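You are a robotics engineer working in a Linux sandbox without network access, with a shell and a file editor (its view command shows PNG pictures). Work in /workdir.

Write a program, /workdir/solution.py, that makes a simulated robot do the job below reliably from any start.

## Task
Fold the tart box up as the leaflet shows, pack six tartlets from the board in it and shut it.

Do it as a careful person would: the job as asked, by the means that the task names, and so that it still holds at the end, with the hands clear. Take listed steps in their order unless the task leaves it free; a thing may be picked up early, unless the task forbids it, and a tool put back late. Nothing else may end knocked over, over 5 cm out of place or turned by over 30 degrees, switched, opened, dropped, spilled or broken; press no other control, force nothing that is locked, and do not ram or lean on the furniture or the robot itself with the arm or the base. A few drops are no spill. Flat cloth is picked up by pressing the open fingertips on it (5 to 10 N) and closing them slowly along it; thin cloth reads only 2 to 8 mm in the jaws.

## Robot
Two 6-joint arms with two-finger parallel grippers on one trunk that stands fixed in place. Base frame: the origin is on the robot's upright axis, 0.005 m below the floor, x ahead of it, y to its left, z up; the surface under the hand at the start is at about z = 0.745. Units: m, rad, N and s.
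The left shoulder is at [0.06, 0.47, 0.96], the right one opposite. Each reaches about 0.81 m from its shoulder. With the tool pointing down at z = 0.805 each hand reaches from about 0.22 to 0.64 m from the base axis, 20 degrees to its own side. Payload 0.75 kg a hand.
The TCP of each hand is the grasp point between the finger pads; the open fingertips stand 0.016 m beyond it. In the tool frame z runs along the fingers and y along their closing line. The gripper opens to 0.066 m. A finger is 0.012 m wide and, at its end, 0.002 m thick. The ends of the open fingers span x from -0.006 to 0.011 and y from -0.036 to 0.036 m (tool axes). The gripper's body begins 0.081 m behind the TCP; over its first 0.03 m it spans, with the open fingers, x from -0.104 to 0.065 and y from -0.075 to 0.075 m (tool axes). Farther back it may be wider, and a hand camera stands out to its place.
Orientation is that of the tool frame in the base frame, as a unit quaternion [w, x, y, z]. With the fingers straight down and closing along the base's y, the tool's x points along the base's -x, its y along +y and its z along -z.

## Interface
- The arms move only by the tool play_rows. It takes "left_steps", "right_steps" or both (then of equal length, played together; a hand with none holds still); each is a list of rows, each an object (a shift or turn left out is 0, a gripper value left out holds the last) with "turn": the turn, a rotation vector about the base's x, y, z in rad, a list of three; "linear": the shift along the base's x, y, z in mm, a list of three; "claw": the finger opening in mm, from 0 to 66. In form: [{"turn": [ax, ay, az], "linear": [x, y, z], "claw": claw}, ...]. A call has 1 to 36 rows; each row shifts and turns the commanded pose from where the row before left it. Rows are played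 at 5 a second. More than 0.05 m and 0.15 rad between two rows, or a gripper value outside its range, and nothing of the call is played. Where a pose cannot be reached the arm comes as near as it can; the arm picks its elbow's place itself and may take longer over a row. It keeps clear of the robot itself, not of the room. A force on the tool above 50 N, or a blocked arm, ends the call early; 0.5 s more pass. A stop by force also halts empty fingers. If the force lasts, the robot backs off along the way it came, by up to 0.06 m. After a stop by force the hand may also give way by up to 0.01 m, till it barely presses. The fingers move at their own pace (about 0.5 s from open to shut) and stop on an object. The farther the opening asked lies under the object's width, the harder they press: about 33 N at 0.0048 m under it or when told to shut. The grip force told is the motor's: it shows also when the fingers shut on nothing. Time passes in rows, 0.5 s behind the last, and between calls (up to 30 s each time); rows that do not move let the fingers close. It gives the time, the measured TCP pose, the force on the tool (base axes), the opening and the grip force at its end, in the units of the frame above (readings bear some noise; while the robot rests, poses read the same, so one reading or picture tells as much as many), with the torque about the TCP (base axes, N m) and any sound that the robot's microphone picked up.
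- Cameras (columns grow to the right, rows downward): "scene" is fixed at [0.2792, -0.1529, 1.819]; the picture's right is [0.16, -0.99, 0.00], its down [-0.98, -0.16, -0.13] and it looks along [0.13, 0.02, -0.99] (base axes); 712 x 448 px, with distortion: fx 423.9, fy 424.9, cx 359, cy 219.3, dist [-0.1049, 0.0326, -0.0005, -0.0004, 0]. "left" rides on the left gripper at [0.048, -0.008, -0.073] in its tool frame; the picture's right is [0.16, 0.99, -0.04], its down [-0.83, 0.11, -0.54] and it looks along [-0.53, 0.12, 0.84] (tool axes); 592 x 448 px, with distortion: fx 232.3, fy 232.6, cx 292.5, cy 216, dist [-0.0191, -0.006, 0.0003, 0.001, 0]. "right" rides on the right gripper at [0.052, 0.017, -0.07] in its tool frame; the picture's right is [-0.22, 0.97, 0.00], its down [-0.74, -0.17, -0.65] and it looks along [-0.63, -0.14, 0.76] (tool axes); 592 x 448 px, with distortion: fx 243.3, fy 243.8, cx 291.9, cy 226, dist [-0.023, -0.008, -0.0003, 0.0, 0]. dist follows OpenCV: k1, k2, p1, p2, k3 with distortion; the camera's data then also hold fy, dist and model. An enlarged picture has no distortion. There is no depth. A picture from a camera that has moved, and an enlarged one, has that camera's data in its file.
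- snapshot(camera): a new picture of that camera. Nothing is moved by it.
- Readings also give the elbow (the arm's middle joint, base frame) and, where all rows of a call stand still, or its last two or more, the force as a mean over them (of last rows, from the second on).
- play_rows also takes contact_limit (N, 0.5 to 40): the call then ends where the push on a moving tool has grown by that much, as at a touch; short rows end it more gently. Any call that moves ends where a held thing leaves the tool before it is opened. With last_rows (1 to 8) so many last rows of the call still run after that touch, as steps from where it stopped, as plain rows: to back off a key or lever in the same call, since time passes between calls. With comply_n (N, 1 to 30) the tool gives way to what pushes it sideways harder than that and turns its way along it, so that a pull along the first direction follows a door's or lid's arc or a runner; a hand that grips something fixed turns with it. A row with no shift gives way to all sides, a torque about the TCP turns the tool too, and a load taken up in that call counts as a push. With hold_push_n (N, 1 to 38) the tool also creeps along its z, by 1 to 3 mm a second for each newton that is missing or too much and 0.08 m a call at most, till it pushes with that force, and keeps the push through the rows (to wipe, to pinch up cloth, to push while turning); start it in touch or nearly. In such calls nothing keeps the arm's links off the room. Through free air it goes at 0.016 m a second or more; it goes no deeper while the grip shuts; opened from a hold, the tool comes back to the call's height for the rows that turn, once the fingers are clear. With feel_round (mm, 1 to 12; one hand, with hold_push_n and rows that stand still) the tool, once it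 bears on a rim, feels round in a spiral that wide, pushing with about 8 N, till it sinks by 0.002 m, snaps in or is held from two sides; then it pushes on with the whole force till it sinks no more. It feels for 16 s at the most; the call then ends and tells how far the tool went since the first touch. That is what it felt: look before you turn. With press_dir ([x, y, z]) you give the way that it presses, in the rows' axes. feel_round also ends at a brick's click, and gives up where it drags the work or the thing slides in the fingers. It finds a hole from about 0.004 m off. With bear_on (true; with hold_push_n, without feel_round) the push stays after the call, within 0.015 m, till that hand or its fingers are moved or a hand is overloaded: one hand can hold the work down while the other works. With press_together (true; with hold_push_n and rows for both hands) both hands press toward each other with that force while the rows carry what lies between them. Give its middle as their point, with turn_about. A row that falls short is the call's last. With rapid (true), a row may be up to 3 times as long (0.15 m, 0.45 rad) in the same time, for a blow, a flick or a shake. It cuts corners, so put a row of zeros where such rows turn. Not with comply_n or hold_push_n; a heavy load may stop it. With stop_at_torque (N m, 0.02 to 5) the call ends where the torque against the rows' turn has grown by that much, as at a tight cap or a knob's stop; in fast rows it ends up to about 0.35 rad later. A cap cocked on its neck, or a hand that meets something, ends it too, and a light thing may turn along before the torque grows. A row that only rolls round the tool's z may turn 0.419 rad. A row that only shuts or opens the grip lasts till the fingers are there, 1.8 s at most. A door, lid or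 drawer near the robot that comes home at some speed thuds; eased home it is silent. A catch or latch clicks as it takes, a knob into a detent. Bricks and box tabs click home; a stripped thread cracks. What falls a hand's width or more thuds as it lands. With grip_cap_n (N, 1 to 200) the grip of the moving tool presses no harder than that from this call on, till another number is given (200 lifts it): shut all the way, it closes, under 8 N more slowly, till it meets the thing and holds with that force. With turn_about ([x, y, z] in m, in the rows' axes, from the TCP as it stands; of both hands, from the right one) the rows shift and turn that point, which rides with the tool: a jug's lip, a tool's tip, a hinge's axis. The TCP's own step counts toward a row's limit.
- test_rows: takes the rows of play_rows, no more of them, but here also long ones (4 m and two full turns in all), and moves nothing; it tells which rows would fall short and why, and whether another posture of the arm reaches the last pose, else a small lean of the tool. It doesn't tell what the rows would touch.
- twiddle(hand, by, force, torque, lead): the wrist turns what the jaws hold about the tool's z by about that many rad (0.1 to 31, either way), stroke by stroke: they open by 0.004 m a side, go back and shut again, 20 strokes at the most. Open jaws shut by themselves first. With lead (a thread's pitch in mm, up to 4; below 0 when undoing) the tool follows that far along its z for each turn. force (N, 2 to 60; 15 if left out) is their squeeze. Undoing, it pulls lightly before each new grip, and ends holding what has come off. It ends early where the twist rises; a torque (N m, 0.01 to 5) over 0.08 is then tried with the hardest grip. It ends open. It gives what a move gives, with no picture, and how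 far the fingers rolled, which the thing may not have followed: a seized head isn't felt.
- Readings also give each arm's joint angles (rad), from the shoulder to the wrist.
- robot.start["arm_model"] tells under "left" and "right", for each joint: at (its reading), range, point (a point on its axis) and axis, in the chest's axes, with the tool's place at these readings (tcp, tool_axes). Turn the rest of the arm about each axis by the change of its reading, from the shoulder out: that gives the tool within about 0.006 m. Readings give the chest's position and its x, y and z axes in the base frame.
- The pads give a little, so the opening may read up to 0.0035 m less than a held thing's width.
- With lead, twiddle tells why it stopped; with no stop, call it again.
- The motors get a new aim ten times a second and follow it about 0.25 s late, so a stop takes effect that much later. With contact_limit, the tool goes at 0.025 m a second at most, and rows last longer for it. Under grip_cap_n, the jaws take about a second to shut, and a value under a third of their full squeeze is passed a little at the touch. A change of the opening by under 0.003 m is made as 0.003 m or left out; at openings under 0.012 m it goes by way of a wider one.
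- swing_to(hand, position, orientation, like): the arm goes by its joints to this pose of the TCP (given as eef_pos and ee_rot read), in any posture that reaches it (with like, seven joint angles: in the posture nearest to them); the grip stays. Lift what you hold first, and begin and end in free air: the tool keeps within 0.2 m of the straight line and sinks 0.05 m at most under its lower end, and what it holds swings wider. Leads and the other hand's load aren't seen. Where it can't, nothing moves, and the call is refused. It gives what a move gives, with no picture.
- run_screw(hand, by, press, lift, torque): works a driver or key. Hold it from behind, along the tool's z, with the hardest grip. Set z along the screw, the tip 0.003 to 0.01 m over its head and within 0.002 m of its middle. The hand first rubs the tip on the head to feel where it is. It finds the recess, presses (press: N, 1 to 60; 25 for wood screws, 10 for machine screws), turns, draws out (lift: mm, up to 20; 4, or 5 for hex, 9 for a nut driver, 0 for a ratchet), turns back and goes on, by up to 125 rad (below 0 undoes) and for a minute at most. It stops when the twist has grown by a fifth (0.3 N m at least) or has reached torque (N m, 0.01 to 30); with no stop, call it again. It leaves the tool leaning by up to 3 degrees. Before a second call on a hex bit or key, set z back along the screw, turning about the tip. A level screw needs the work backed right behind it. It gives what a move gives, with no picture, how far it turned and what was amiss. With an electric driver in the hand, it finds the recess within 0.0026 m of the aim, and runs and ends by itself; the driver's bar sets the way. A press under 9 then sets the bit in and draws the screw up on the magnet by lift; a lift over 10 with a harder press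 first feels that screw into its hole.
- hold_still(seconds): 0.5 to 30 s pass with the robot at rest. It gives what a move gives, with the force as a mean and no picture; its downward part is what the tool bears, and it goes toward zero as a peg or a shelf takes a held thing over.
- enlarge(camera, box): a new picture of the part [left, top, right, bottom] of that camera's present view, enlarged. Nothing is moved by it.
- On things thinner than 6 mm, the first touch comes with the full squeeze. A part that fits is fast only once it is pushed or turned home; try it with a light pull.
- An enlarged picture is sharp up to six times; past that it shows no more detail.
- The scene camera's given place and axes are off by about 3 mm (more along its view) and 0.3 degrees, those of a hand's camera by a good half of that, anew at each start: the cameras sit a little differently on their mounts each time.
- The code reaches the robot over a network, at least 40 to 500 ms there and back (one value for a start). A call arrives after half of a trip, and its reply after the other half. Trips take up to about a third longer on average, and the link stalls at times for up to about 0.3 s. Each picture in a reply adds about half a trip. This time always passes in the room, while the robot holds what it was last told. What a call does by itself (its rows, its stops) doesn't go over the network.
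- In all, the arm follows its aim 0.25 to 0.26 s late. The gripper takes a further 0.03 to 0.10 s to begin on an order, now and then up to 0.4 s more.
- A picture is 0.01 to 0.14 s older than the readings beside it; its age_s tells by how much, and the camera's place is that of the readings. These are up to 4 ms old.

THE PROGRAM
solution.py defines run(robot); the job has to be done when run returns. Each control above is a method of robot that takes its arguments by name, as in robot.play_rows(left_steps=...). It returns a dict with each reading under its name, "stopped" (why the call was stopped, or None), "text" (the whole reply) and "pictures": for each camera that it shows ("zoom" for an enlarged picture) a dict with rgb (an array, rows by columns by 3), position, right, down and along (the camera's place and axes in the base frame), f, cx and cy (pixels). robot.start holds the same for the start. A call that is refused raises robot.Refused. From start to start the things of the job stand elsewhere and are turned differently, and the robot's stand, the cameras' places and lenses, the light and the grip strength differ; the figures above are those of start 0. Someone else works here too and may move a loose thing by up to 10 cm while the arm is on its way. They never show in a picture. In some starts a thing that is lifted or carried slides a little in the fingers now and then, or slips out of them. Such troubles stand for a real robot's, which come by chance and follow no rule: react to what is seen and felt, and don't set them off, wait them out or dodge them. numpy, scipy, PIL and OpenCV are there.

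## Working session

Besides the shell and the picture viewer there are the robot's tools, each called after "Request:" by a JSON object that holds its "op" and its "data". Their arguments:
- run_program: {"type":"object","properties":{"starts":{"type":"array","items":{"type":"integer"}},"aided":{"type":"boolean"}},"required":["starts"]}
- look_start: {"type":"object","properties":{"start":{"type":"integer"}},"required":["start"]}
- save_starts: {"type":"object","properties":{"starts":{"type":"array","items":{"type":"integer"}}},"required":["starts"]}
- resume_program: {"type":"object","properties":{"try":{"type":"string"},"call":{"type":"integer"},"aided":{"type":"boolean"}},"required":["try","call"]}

Start 0 reads:
time: 0.0
left_eef_pos: [0.2874, -0.0044, 0.9847]
left_ee_rot: [-0.005, 0.003, 1.0, 0.01]
left_contact_force: [0.2, -0.5, 0.0]
left_torque: [0.01, -0.01, 0.02]
left_finger_gap: 0.0661
left_grip_force: 0.1
left_joint angles: [1.124, 0.665, 0.0, 0.822, 0.002, 1.679, 1.115]
left_elbow: [0.16, 0.261, 1.1591]
right_eef_pos: [0.3042, -0.3474, 0.9883]
right_ee_rot: [-0.009, 0.0, 1.0, -0.004]
right_contact_force: [-0.2, 0.2, -0.7]
right_torque: [-0.01, 0.0, 0.02]
right_finger_gap: 0.0661
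right_grip_force: 0.1
right_joint angles: [0.466, -0.237, 0.0, 2.07, 0.0, 1.328, 0.464]
right_elbow: [0.0491, -0.4761, 1.2662]
chest position: [-0.0002, 0.0001, 0.9601]
chest axes: [[1.0, 0.0, 0.0], [0.0, 1.0, 0.0], [0.0, 0.0, 1.0]]
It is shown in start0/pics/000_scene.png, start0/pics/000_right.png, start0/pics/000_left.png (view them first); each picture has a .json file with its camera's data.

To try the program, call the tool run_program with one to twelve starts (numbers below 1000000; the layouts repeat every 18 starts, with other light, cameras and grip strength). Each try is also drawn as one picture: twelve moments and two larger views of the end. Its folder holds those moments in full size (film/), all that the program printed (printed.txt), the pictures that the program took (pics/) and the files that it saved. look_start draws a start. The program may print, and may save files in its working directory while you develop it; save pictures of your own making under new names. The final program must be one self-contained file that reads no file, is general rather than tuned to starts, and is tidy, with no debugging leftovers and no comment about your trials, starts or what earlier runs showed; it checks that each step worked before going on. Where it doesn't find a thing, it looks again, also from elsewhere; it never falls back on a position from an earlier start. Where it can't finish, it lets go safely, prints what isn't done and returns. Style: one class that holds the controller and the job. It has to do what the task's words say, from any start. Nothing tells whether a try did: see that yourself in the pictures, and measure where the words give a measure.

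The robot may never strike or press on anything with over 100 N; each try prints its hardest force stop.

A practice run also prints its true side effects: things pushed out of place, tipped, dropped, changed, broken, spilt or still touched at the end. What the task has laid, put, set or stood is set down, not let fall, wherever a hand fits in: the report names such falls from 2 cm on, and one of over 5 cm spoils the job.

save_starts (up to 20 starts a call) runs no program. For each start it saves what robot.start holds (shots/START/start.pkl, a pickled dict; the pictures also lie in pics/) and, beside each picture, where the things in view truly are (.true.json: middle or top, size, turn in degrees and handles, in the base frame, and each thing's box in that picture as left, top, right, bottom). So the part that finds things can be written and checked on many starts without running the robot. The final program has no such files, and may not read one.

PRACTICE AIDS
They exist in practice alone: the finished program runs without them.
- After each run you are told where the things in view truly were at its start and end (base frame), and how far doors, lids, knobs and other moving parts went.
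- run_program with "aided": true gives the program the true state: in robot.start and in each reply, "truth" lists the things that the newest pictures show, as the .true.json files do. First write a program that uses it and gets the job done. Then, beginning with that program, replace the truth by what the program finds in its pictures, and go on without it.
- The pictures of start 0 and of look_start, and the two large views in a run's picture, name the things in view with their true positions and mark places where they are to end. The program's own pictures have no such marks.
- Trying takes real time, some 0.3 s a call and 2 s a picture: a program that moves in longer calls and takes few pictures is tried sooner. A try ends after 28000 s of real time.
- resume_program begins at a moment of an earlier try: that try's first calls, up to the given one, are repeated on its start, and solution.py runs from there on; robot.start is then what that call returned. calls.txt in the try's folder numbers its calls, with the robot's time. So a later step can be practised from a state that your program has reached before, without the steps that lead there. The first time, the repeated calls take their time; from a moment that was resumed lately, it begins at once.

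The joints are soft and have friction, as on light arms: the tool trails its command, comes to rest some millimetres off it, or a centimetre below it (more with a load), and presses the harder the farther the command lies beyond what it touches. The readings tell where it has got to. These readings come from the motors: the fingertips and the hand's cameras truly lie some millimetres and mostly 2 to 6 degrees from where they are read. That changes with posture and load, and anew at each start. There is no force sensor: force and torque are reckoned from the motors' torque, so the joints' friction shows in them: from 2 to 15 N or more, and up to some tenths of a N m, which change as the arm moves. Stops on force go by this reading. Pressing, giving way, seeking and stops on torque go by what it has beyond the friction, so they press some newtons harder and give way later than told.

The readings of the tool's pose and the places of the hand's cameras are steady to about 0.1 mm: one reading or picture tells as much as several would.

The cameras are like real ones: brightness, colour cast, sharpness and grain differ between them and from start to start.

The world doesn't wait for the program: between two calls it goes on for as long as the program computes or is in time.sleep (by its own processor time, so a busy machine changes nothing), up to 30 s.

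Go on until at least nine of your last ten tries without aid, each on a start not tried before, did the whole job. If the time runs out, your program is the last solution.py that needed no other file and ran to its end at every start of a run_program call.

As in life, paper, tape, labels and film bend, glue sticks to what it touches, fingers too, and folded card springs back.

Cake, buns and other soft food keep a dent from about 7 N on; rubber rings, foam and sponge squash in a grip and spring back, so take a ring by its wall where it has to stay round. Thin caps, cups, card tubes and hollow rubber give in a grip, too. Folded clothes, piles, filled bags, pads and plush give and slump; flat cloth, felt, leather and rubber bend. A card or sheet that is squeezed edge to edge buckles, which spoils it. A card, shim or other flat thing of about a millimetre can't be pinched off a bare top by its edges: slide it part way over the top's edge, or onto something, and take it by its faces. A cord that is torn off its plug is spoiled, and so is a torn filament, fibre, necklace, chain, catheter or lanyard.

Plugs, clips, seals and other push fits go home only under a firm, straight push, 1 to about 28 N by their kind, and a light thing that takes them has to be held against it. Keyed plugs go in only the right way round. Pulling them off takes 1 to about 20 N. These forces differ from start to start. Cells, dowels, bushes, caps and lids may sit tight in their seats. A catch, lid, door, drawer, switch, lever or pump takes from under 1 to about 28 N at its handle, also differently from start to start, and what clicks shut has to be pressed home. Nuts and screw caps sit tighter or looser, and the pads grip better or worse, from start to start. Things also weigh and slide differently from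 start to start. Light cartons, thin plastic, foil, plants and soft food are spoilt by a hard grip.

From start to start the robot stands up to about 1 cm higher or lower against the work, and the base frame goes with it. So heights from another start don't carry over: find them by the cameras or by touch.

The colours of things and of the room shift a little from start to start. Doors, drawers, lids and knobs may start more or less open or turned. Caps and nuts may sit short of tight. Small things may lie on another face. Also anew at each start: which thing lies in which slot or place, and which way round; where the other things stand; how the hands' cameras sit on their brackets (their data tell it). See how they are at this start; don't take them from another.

```bash
cd /workdir && ls -laR . | head -50 && cat start0/pics/*.json | head -200; nproc; free -g
```

```text
.:
total 16
drwxr-xr-x  4 agent agent 4096 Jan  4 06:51 .
drwxr-xr-x 22 root  root  4096 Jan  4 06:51 ..
drwxr-xr-x  2 agent agent 4096 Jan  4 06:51 pics
drwxr-xr-x  3 agent agent 4096 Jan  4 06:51 start0

./pics:
total 8
drwxr-xr-x 2 agent agent 4096 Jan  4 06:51 .
drwxr-xr-x 4 agent agent 4096 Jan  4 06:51 ..

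./start0:
total 12
drwxr-xr-x 3 agent agent 4096 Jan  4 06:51 .
drwxr-xr-x 4 agent agent 4096 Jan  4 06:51 ..
drwxr-xr-x 2 agent agent 4096 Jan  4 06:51 pics

./start0/pics:
total 1124
drwxr-xr-x 2 agent agent   4096 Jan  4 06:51 .
drwxr-xr-x 3 agent agent   4096 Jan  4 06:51 ..
-rw-r--r-- 1 agent agent    275 Jan  1  1970 000_left.json
-rw-r--r-- 1 agent agent 330248 Jan  1  1970 000_left.png
-rw-r--r-- 1 agent agent    274 Jan  1  1970 000_right.json
-rw-r--r-- 1 agent agent 323674 Jan  1  1970 000_right.png
-rw-r--r-- 1 agent agent    277 Jan  1  1970 000_scene.json
-rw-r--r-- 1 agent agent 467119 Jan  1  1970 000_scene.png
{"position": [0.2404, -0.0141, 1.0584], "right": [-0.1551, 0.9859, 0.0631], "down": [0.8383, 0.0975, 0.5364], "along": [0.5227, 0.136, -0.8415], "f": 232.3, "cx": 292.5, "cy": 216.0, "fy": 232.6, "dist": [-0.0191, -0.006, 0.0003, 0.001, 0], "model": "radial", "age_s": 0.035}{"position": [0.2533, -0.3289, 1.0594], "right": [0.221, 0.9752, -0.0117], "down": [0.7531, -0.163, 0.6373], "along": [0.6196, -0.1496, -0.7706], "f": 243.3, "cx": 291.9, "cy": 226.0, "fy": 243.8, "dist": [-0.023, -0.008, -0.0003, 0.0, 0], "model": "radial", "age_s": 0.026}{"position": [0.2792, -0.1529, 1.819], "right": [0.1579, -0.9874, 0.0], "down": [-0.9789, -0.1566, -0.131], "along": [0.1293, 0.0207, -0.9914], "f": 423.9, "cx": 359.0, "cy": 219.3, "fy": 424.9, "dist": [-0.1049, 0.0326, -0.0005, -0.0004, 0], "model": "radial", "age_s": 0.096}2
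               total        used        free      shared  buff/cache   available
Mem:               3           0           3           0           0           3
Swap:              0           0           0
```

View /workdir/start0/pics/000_scene.png

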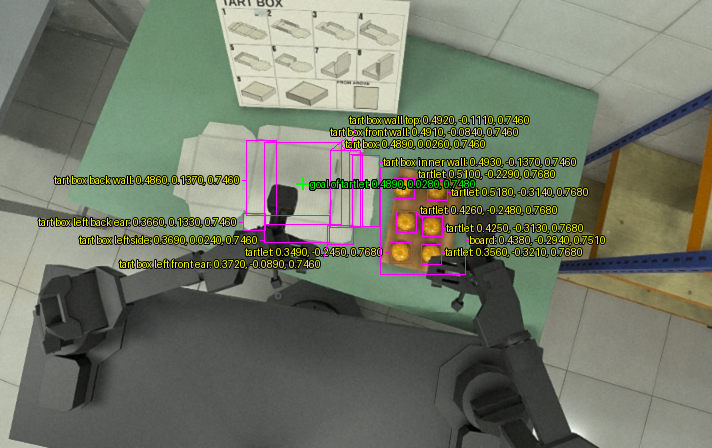

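View /workdir/start0/pics/000_right.png

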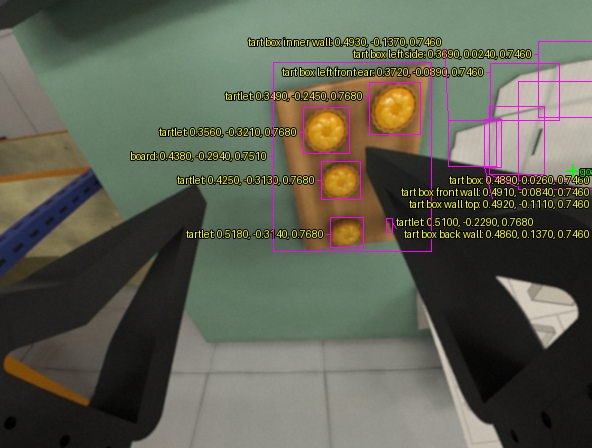

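View /workdir/start0/pics/000_left.png

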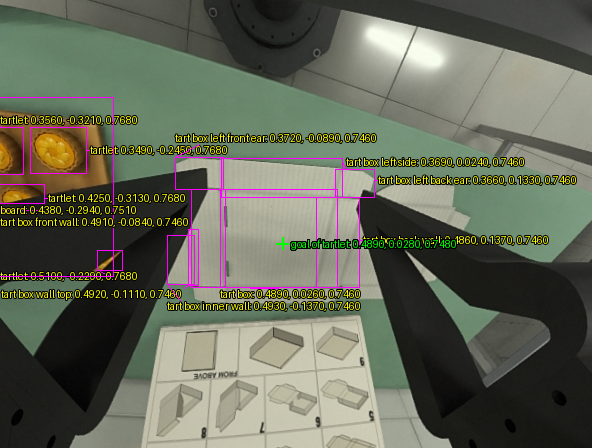

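```bash
cd /workdir && cat > solution.py <<'EOF'
def run(robot):
    print(robot.start.keys())
    print(robot.start['text'])
    print(robot.start['arm_model'])
    print(robot.start.get('truth'))
    print([m for m in dir(robot)])
    for box in ([210,0,420,120],[215,0,320,60],[310,0,415,60],[220,40,325,115],[310,40,415,115],[170,110,400,260],[290,120,400,250],[170,110,290,250]):
        r=robot.enlarge(camera="scene",box=box)
        print(r['text'], r['pictures']['zoom']['rgb'].shape)
EOF
```

```text
(no output)
```

Request:
{"op": "run_program", "data": {"starts": [0], "aided": true}}

```text
start 0: the program ran to its end; ended at 5 s after 8 calls; force stops 0; side effects: none; picture: runs/001_start0/film.png
truly, at the start (base frame, m): tart box middle [0.489, 0.026, 0.746], turned 1.0 degrees; tartlet middle [0.425, -0.313, 0.768], turned 105.0 degrees; tart box inside top [0.489, 0.028, 0.748], turned 1.0 degrees; tartlet middle [0.349, -0.245, 0.768], turned 62.0 degrees; tartlet middle [0.51, -0.229, 0.768], turned 155.0 degrees; tartlet middle [0.356, -0.321, 0.768], turned 125.0 degrees; tartlet middle [0.518, -0.314, 0.768], turned 135.0 degrees; tartlet middle [0.426, -0.248, 0.768], turned 60.0 degrees; tart box left side middle [0.369, 0.024, 0.746], turned to 0.0 degrees (shut 90.0, open 0.0); tart box left front ear middle [0.372, -0.089, 0.746], turned to -0.0 degrees (shut 90.0, open 0.0); board middle [0.438, -0.294, 0.751], turned 87.0 degrees; tart box left back ear middle [0.366, 0.133, 0.746], turned to 0.0 degrees (shut 90.0, open 0.0); tart box front wall middle [0.491, -0.084, 0.746], turned to -0.0 degrees (shut 90.0, open 0.0); tart box wall top middle [0.492, -0.111, 0.746], turned to -0.0 degrees (shut 90.0, open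 0.0); tart box back wall middle [0.486, 0.137, 0.746], turned to -0.0 degrees (shut 90.0, open 0.0); tart box inner wall middle [0.493, -0.137, 0.746], turned to 0.0 degrees (shut 90.0, open 0.0)
truly, at the end (base frame, m): tart box middle [0.489, 0.026, 0.746], turned 1.0 degrees; tartlet middle [0.425, -0.313, 0.768], turned 105.0 degrees; tart box inside top [0.489, 0.028, 0.748], turned 1.0 degrees; tartlet middle [0.349, -0.245, 0.768], turned 62.0 degrees; tartlet middle [0.51, -0.229, 0.768], turned 155.0 degrees; tartlet middle [0.356, -0.321, 0.768], turned 125.0 degrees; tartlet middle [0.518, -0.314, 0.768], turned 135.0 degrees; tartlet middle [0.426, -0.248, 0.768], turned 60.0 degrees; tart box left side middle [0.369, 0.024, 0.746], turned to 0.0 degrees (shut 90.0, open 0.0); tart box left front ear middle [0.372, -0.089, 0.746], turned to -0.0 degrees (shut 90.0, open 0.0); board middle [0.438, -0.294, 0.751], turned 87.0 degrees; tart box left back ear middle [0.366, 0.133, 0.746], turned to 0.0 degrees (shut 90.0, open 0.0); tart box front wall middle [0.491, -0.084, 0.746], turned to -0.0 degrees (shut 90.0, open 0.0); tart box wall top middle [0.492, -0.111, 0.746], turned to -0.0 degrees (shut 90.0, open 0.0); tart box back wall middle [0.486, 0.137, 0.746], turned to -0.0 degrees (shut 90.0, open 0.0); tart box inner wall middle [0.493, -0.137, 0.746], turned to 0.0 degrees (shut 90.0, open 0.0)
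truly, parts that move: tart box left side turns from 90 (shut) to 0 (open) degrees: 0 at the start, 0 to 0 on the way, 0 at the end; tart box left front ear turns from 90 (shut) to 0 (open) degrees: -0 at the start, -0 to -0 on the way, -0 at the end; tart box left back ear turns from 90 (shut) to 0 (open) degrees: 0 at the start, 0 to 0 on the way, 0 at the end; tart box front wall turns from 90 (shut) to 0 (open) degrees: -0 at the start, -0 to -0 on the way, -0 at the end; tart box wall top turns from 90 (shut) to 0 (open) degrees: -0 at the start, -0 to -0 on the way, -0 at the end; tart box back wall turns from 90 (shut) to 0 (open) degrees: -0 at the start, -0 to -0 on the way, -0 at the end; tart box inner wall turns from 90 (shut) to 0 (open) degrees: 0 at the start, 0 to 0 on the way, 0 at the end
.778]}, {'name': 'tart box left side', 'centre': [0.369, 0.024, 0.746], 'moves': 'turns', 'axis': [-0.02, 1.0, 0.0], 'pivot': [0.392, 0.024, 0.746], 'now': 0.0, 'shut_open': [90.0, 0.0]}, {'name': 'tart box left front ear', 'centre': [0.372, -0.089, 0.746], 'handles': [[0.382, -0.111, 0.746]], 'moves': 'turns', 'axis': [-1.0, -0.02, 0.0], 'pivot': [0.37, -0.06, 0.746], 'now': -0.0, 'shut_open': [90.0, 0.0]}, {'name': 'board', 'centre': [0.438, -0.294, 0.751], 'size': [0.17, 0.25, 0.012], 'yaw': 87.0, 'tilt': 0, 'foot_top_z': [0.745, 0.757]}, {'name': 'tart box left back ear', 'centre': [0.366, 0.133, 0.746], 'handles': [[0.376, 0.154, 0.746]], 'moves': 'turns', 'axis': [1.0, 0.02, 0.0], 'pivot': [0.366, 0.107, 0.746], 'now': 0.0, 'shut_open': [90.0, 0.0]}, {'name': 'tart box front wall', 'centre': [0.491, -0.084, 0.746], 'moves': 'turns', 'axis': [-1.0, -0.02, 0.0], 'pivot': [0.491, -0.06, 0.746], 'now': -0.0, 'shut_open': [90.0, 0.0]}, {'name': 'tart box wall top', 'centre':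 [0.492, -0.111, 0.746], 'moves': 'turns', 'axis': [-1.0, -0.02, 0.0], 'pivot': [0.492, -0.107, 0.746], 'now': -0.0, 'shut_open': [90.0, 0.0]}, {'name': 'tart box back wall', 'centre': [0.486, 0.137, 0.746], 'moves': 'turns', 'axis': [1.0, 0.02, 0.0], 'pivot': [0.487, 0.113, 0.746], 'now': -0.0, 'shut_open': [90.0, 0.0]}, {'name': 'tart box inner wall', 'centre': [0.493, -0.137, 0.746], 'handles': [[0.493, -0.152, 0.746]], 'moves': 'turns', 'axis': [-1.0, -0.02, 0.0], 'pivot': [0.492, -0.114, 0.746], 'now': 0.0, 'shut_open': [90.0, 0.0]}]
['Refused', '__class__', '__copy__', '__deepcopy__', '__delattr__', '__dict__', '__dir__', '__doc__', '__eq__', '__firstlineno__', '__format__', '__ge__', '__getattr__', '__getattribute__', '__getstate__', '__gt__', '__hash__', '__init__', '__init_subclass__', '__le__', '__lt__', '__module__', '__ne__', '__new__', '__reduce__', '__reduce_ex__', '__repr__', '__setattr__', '__sizeof__', '__static_attributes__', '__str__', '__subclasshook__', '__weakref__', '_answer', '_n', 'start']
3.27 times; it has an f, cx and cy of its own (449, 712, 3)
6.48 times; it has an f, cx and cy of its own (449, 712, 3)
6.59 times; it has an f, cx and cy of its own (449, 712, 3)
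5.66 times; it has an f, cx and cy of its own (449, 712, 3)
5.78 times; it has an f, cx and cy of its own (449, 712, 3)
2.93 times; it has an f, cx and cy of its own (449, 712, 3)
3.44 times; it has an f, cx and cy of its own (449, 712, 3)
3.13 times; it has an f, cx and cy of its own (449, 712, 3)
```

Request:
{"op": "save_starts", "data": {"starts": [0,1,2,3,4,5,6,7,8,9,10,11,12,13,14,15,16,17]}}

```text
shots/0: start.pkl, pics/000_scene.true.json, pics/000_right.true.json, pics/000_left.true.json
shots/1: start.pkl, pics/000_scene.true.json, pics/000_right.true.json, pics/000_left.true.json
shots/2: start.pkl, pics/000_scene.true.json, pics/000_right.true.json, pics/000_left.true.json
shots/3: start.pkl, pics/000_scene.true.json, pics/000_right.true.json, pics/000_left.true.json
shots/4: start.pkl, pics/000_scene.true.json, pics/000_right.true.json, pics/000_left.true.json
shots/5: start.pkl, pics/000_scene.true.json, pics/000_right.true.json, pics/000_left.true.json
shots/6: start.pkl, pics/000_scene.true.json, pics/000_right.true.json, pics/000_left.true.json
shots/7: start.pkl, pics/000_scene.true.json, pics/000_right.true.json, pics/000_left.true.json
shots/8: start.pkl, pics/000_scene.true.json, pics/000_right.true.json, pics/000_left.true.json
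shots/9: start.pkl, pics/000_scene.true.json, pics/000_right.true.json, pics/000_left.true.json
shots/10: start.pkl, pics/000_scene.true.json, pics/000_right.true.json, pics/000_left.true.json
shots/11: start.pkl, pics/000_scene.true.json, pics/000_right.true.json, pics/000_left.true.json
shots/12: start.pkl, pics/000_scene.true.json, pics/000_right.true.json, pics/000_left.true.json
shots/13: start.pkl, pics/000_scene.true.json, pics/000_right.true.json, pics/000_left.true.json
shots/14: start.pkl, pics/000_scene.true.json, pics/000_right.true.json, pics/000_left.true.json
shots/15: start.pkl, pics/000_scene.true.json, pics/000_right.true.json, pics/000_left.true.json
shots/16: start.pkl, pics/000_scene.true.json, pics/000_right.true.json, pics/000_left.true.json
shots/17: start.pkl, pics/000_scene.true.json, pics/000_right.true.json, pics/000_left.true.json
```

```bash
cd /workdir && ls -R runs/001_start0 | head -60; cat runs/001_start0/printed.txt; cat runs/001_start0/calls.txt
```

```text
runs/001_start0:
calls.txt
film
film.png
pics
printed.txt
solution.py

runs/001_start0/film:
00_0s.png
01_0s.png
02_0s.png
03_0s.png
04_0s.png
05_0s.png
06_5s.png
07_5s.png
08_5s.png
09_5s.png
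10_5s.png
11_5s.png

runs/001_start0/pics:
000_left.json
000_left.png
000_right.json
000_right.png
000_scene.json
000_scene.png
001_zoom.json
001_zoom.png
002_zoom.json
002_zoom.png
003_zoom.json
003_zoom.png
004_zoom.json
004_zoom.png
005_zoom.json
005_zoom.png
006_zoom.json
006_zoom.png
007_zoom.json
007_zoom.png
008_zoom.json
008_zoom.png
dict_keys(['stopped', 'text', 'time', 'left_eef_pos', 'left_ee_rot', 'left_contact_force', 'left_torque', 'left_finger_gap', 'left_grip_force', 'left_joint angles', 'left_elbow', 'right_eef_pos', 'right_ee_rot', 'right_contact_force', 'right_torque', 'right_finger_gap', 'right_grip_force', 'right_joint angles', 'right_elbow', 'chest position', 'chest axes', 'truth', 'pictures', 'arm_model'])
time: 0.0
left_eef_pos: [0.2874, -0.0044, 0.9847]
left_ee_rot: [-0.005, 0.003, 1.0, 0.01]
left_contact_force: [0.2, -0.5, 0.0]
left_torque: [0.01, -0.01, 0.02]
left_finger_gap: 0.0661
left_grip_force: 0.1
left_joint angles: [1.124, 0.665, 0.0, 0.822, 0.002, 1.679, 1.115]
left_elbow: [0.16, 0.261, 1.1591]
right_eef_pos: [0.3042, -0.3474, 0.9883]
right_ee_rot: [-0.009, 0.0, 1.0, -0.004]
right_contact_force: [-0.2, 0.2, -0.7]
right_torque: [-0.01, 0.0, 0.02]
right_finger_gap: 0.0661
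right_grip_force: 0.1
right_joint angles: [0.466, -0.237, 0.0, 2.07, 0.0, 1.328, 0.464]
right_elbow: [0.0491, -0.4761, 1.2662]
chest position: [-0.0002, 0.0001, 0.9601]
chest axes: [[1.0, 0.0, 0.0], [0.0, 1.0, 0.0], [0.0, 0.0, 1.0]]
{'left': {'at': [1.12329, 0.66497, 0.0, 0.82205, 0.00122, 1.67831, 1.11596], 'range': [[-3.05433, 3.05433], [-1.81514, 1.22173], [0.0, 0.0], [0.03491, 3.10669], [-3.05433, 3.05433], [-1.8326, 2.19911], [-3.05433, 3.05433]], 'point': [[0.06, 0.47, -0.048], [0.06, 0.47, 0.0], [0.06, 0.47, 0.0], [0.1604, 0.2609, 0.1993], [0.2466, 0.0812, 0.216], [0.2897, -0.0087, 0.2244], [0.2885, -0.0065, 0.1197]], 'axis': [[0.0, 0.0, -1.0], [0.9016, 0.4327, 0.0], [0.0, 0.0, 0.0], [0.9016, 0.4327, 0.0], [-0.4311, 0.8984, -0.0836], [0.9016, 0.4326, -0.0013], [0.0115, -0.021, 0.9997]], 'slides': [False, False, False, False, False, False, False], 'tcp': [0.2875, -0.0045, 0.0247], 'tool_axes': [[-0.9999, 0.0066, 0.0108], [0.0068, 0.9998, 0.0209], [-0.0107, 0.021, -0.9997]]}, 'right': {'at': [0.46583, -0.23649, 0.0, 2.06979, -0.00035, 1.32889, 0.46426], 'range': [[-3.05433, 3.05433], [-1.81514, 1.22173], [0.0, 0.0], [0.03491, 3.10669], [-3.05433, 3.05433], [-1.8326, 2.19911], [-3.05433, 3.05433]], 'point': [[0.06, -0.47, -0.0481], [0.06, -0.47, 0.0], [0.06, -0.47, 0.0], [0.0489, -0.4756, 0.3056], [0.2215, -0.3888, 0.2537], [0.3078, -0.3454, 0.2278], [0.3058, -0.3464, 0.123]], 'axis': [[0.0, 0.0, 1.0], [-0.4492, 0.8934, 0.0], [0.0, 0.0, 0.0], [-0.4492, 0.8934, 0.0], [0.8628, 0.4338, -0.2595], [-0.4493, 0.8934, -0.0003], [-0.0183, -0.0095, -0.9998]], 'slides': [False, False, False, False, False, False, False], 'tcp': [0.3042, -0.3473, 0.0281], 'tool_axes': [[-0.9998, -0.0007, 0.0175], [-0.0009, 1.0, -0.0095], [-0.0175, -0.0095, -0.9998]]}}
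[{'name': 'tart box', 'centre': [0.489, 0.026, 0.746], 'size': [0.193, 0.173, 0.003], 'yaw': 1.0, 'tilt': 0, 'foot_top_z': [0.745, 0.748]}, {'name': 'tartlet', 'centre': [0.425, -0.313, 0.768], 'size': [0.05, 0.05, 0.022], 'yaw': 105.0, 'tilt': 0, 'foot_top_z': [0.757, 0.778]}, {'name': 'tart box inside', 'top': [0.489, 0.028, 0.748], 'size': [0.166, 0.136], 'yaw': 1.0}, {'name': 'tartlet', 'centre': [0.349, -0.245, 0.768], 'size': [0.05, 0.05, 0.022], 'yaw': 62.0, 'tilt': 0, 'foot_top_z': [0.757, 0.778]}, {'name': 'tartlet', 'centre': [0.51, -0.229, 0.768], 'size': [0.05, 0.05, 0.022], 'yaw': 155.0, 'tilt': 0, 'foot_top_z': [0.757, 0.778]}, {'name': 'tartlet', 'centre': [0.356, -0.321, 0.768], 'size': [0.05, 0.05, 0.022], 'yaw': 125.0, 'tilt': 0, 'foot_top_z': [0.757, 0.778]}, {'name': 'tartlet', 'centre': [0.518, -0.314, 0.768], 'size': [0.05, 0.05, 0.022], 'yaw': 135.0, 'tilt': 0, 'foot_top_z': [0.757, 0.778]}, {'name': 'tartlet', 'centre': [0.426, -0.248, 0.768], 'size': [0.05, 0.05, 0.022], 'yaw': 60.0, 'tilt': 0, 'foot_top_z': [0.757, 0.778]}, {'name': 'tart box left side', 'centre': [0.369, 0.024, 0.746], 'moves': 'turns', 'axis': [-0.02, 1.0, 0.0], 'pivot': [0.392, 0.024, 0.746], 'now': 0.0, 'shut_open': [90.0, 0.0]}, {'name': 'tart box left front ear', 'centre': [0.372, -0.089, 0.746], 'handles': [[0.382, -0.111, 0.746]], 'moves': 'turns', 'axis': [-1.0, -0.02, 0.0], 'pivot': [0.37, -0.06, 0.746], 'now': -0.0, 'shut_open': [90.0, 0.0]}, {'name': 'board', 'centre': [0.438, -0.294, 0.751], 'size': [0.17, 0.25, 0.012], 'yaw': 87.0, 'tilt': 0, 'foot_top_z': [0.745, 0.757]}, {'name': 'tart box left back ear', 'centre': [0.366, 0.133, 0.746], 'handles': [[0.376, 0.154, 0.746]], 'moves': 'turns', 'axis': [1.0, 0.02, 0.0], 'pivot': [0.366, 0.107, 0.746], 'now': 0.0, 'shut_open':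 [90.0, 0.0]}, {'name': 'tart box front wall', 'centre': [0.491, -0.084, 0.746], 'moves': 'turns', 'axis': [-1.0, -0.02, 0.0], 'pivot': [0.491, -0.06, 0.746], 'now': -0.0, 'shut_open': [90.0, 0.0]}, {'name': 'tart box wall top', 'centre': [0.492, -0.111, 0.746], 'moves': 'turns', 'axis': [-1.0, -0.02, 0.0], 'pivot': [0.492, -0.107, 0.746], 'now': -0.0, 'shut_open': [90.0, 0.0]}, {'name': 'tart box back wall', 'centre': [0.486, 0.137, 0.746], 'moves': 'turns', 'axis': [1.0, 0.02, 0.0], 'pivot': [0.487, 0.113, 0.746], 'now': -0.0, 'shut_open': [90.0, 0.0]}, {'name': 'tart box inner wall', 'centre': [0.493, -0.137, 0.746], 'handles': [[0.493, -0.152, 0.746]], 'moves': 'turns', 'axis': [-1.0, -0.02, 0.0], 'pivot': [0.492, -0.114, 0.746], 'now': 0.0, 'shut_open': [90.0, 0.0]}]
['Refused', '__class__', '__copy__', '__deepcopy__', '__delattr__', '__dict__', '__dir__', '__doc__', '__eq__', '__firstlineno__', '__format__', '__ge__', '__getattr__', '__getattribute__', '__getstate__', '__gt__', '__hash__', '__init__', '__init_subclass__', '__le__', '__lt__', '__module__', '__ne__', '__new__', '__reduce__', '__reduce_ex__', '__repr__', '__setattr__', '__sizeof__', '__static_attributes__', '__str__', '__subclasshook__', '__weakref__', '_answer', '_n', 'start']
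3.27 times; it has an f, cx and cy of its own (449, 712, 3)
6.48 times; it has an f, cx and cy of its own (449, 712, 3)
6.59 times; it has an f, cx and cy of its own (449, 712, 3)
5.66 times; it has an f, cx and cy of its own (449, 712, 3)
5.78 times; it has an f, cx and cy of its own (449, 712, 3)
2.93 times; it has an f, cx and cy of its own (449, 712, 3)
3.44 times; it has an f, cx and cy of its own (449, 712, 3)
3.13 times; it has an f, cx and cy of its own (449, 712, 3)
1 0.2 s enlarge
2 0.8 s enlarge
3 1.3 s enlarge
4 1.9 s enlarge
5 2.5 s enlarge
6 3.0 s enlarge
7 3.7 s enlarge
8 4.4 s enlarge
```

View /workdir/runs/001_start0/pics/001_zoom.png

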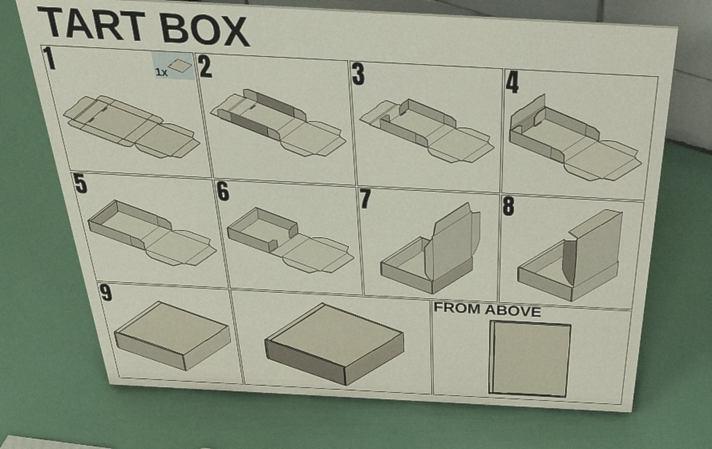

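```bash
cd /workdir && cat > mont.py <<'EOF'
import sys
from PIL import Image
def mont(files,out,cols=2,scale=1.0):
    ims=[Image.open(f).convert('RGB') for f in files]
    w=max(i.width for i in ims);h=max(i.height for i in ims)
    rows=(len(ims)+cols-1)//cols
    M=Image.new('RGB',(w*cols,h*rows))
    for k,i in enumerate(ims): M.paste(i,((k%cols)*w,(k//cols)*h))
    if scale!=1: M=M.resize((int(M.width*scale),int(M.height*scale)),Image.LANCZOS)
    M.save(out)
if __name__=='__main__':
    mont(sys.argv[4:],sys.argv[1],int(sys.argv[2]),float(sys.argv[3]))
EOF
P=runs/001_start0/pics; python3 mont.py /tmp/a.png 2 1 $P/002_zoom.png $P/003_zoom.png $P/004_zoom.png $P/005_zoom.png; python3 mont.py /tmp/b.png 2 1 $P/006_zoom.png $P/007_zoom.png $P/008_zoom.png $P/000_scene.png
```

```text
(no output)
```

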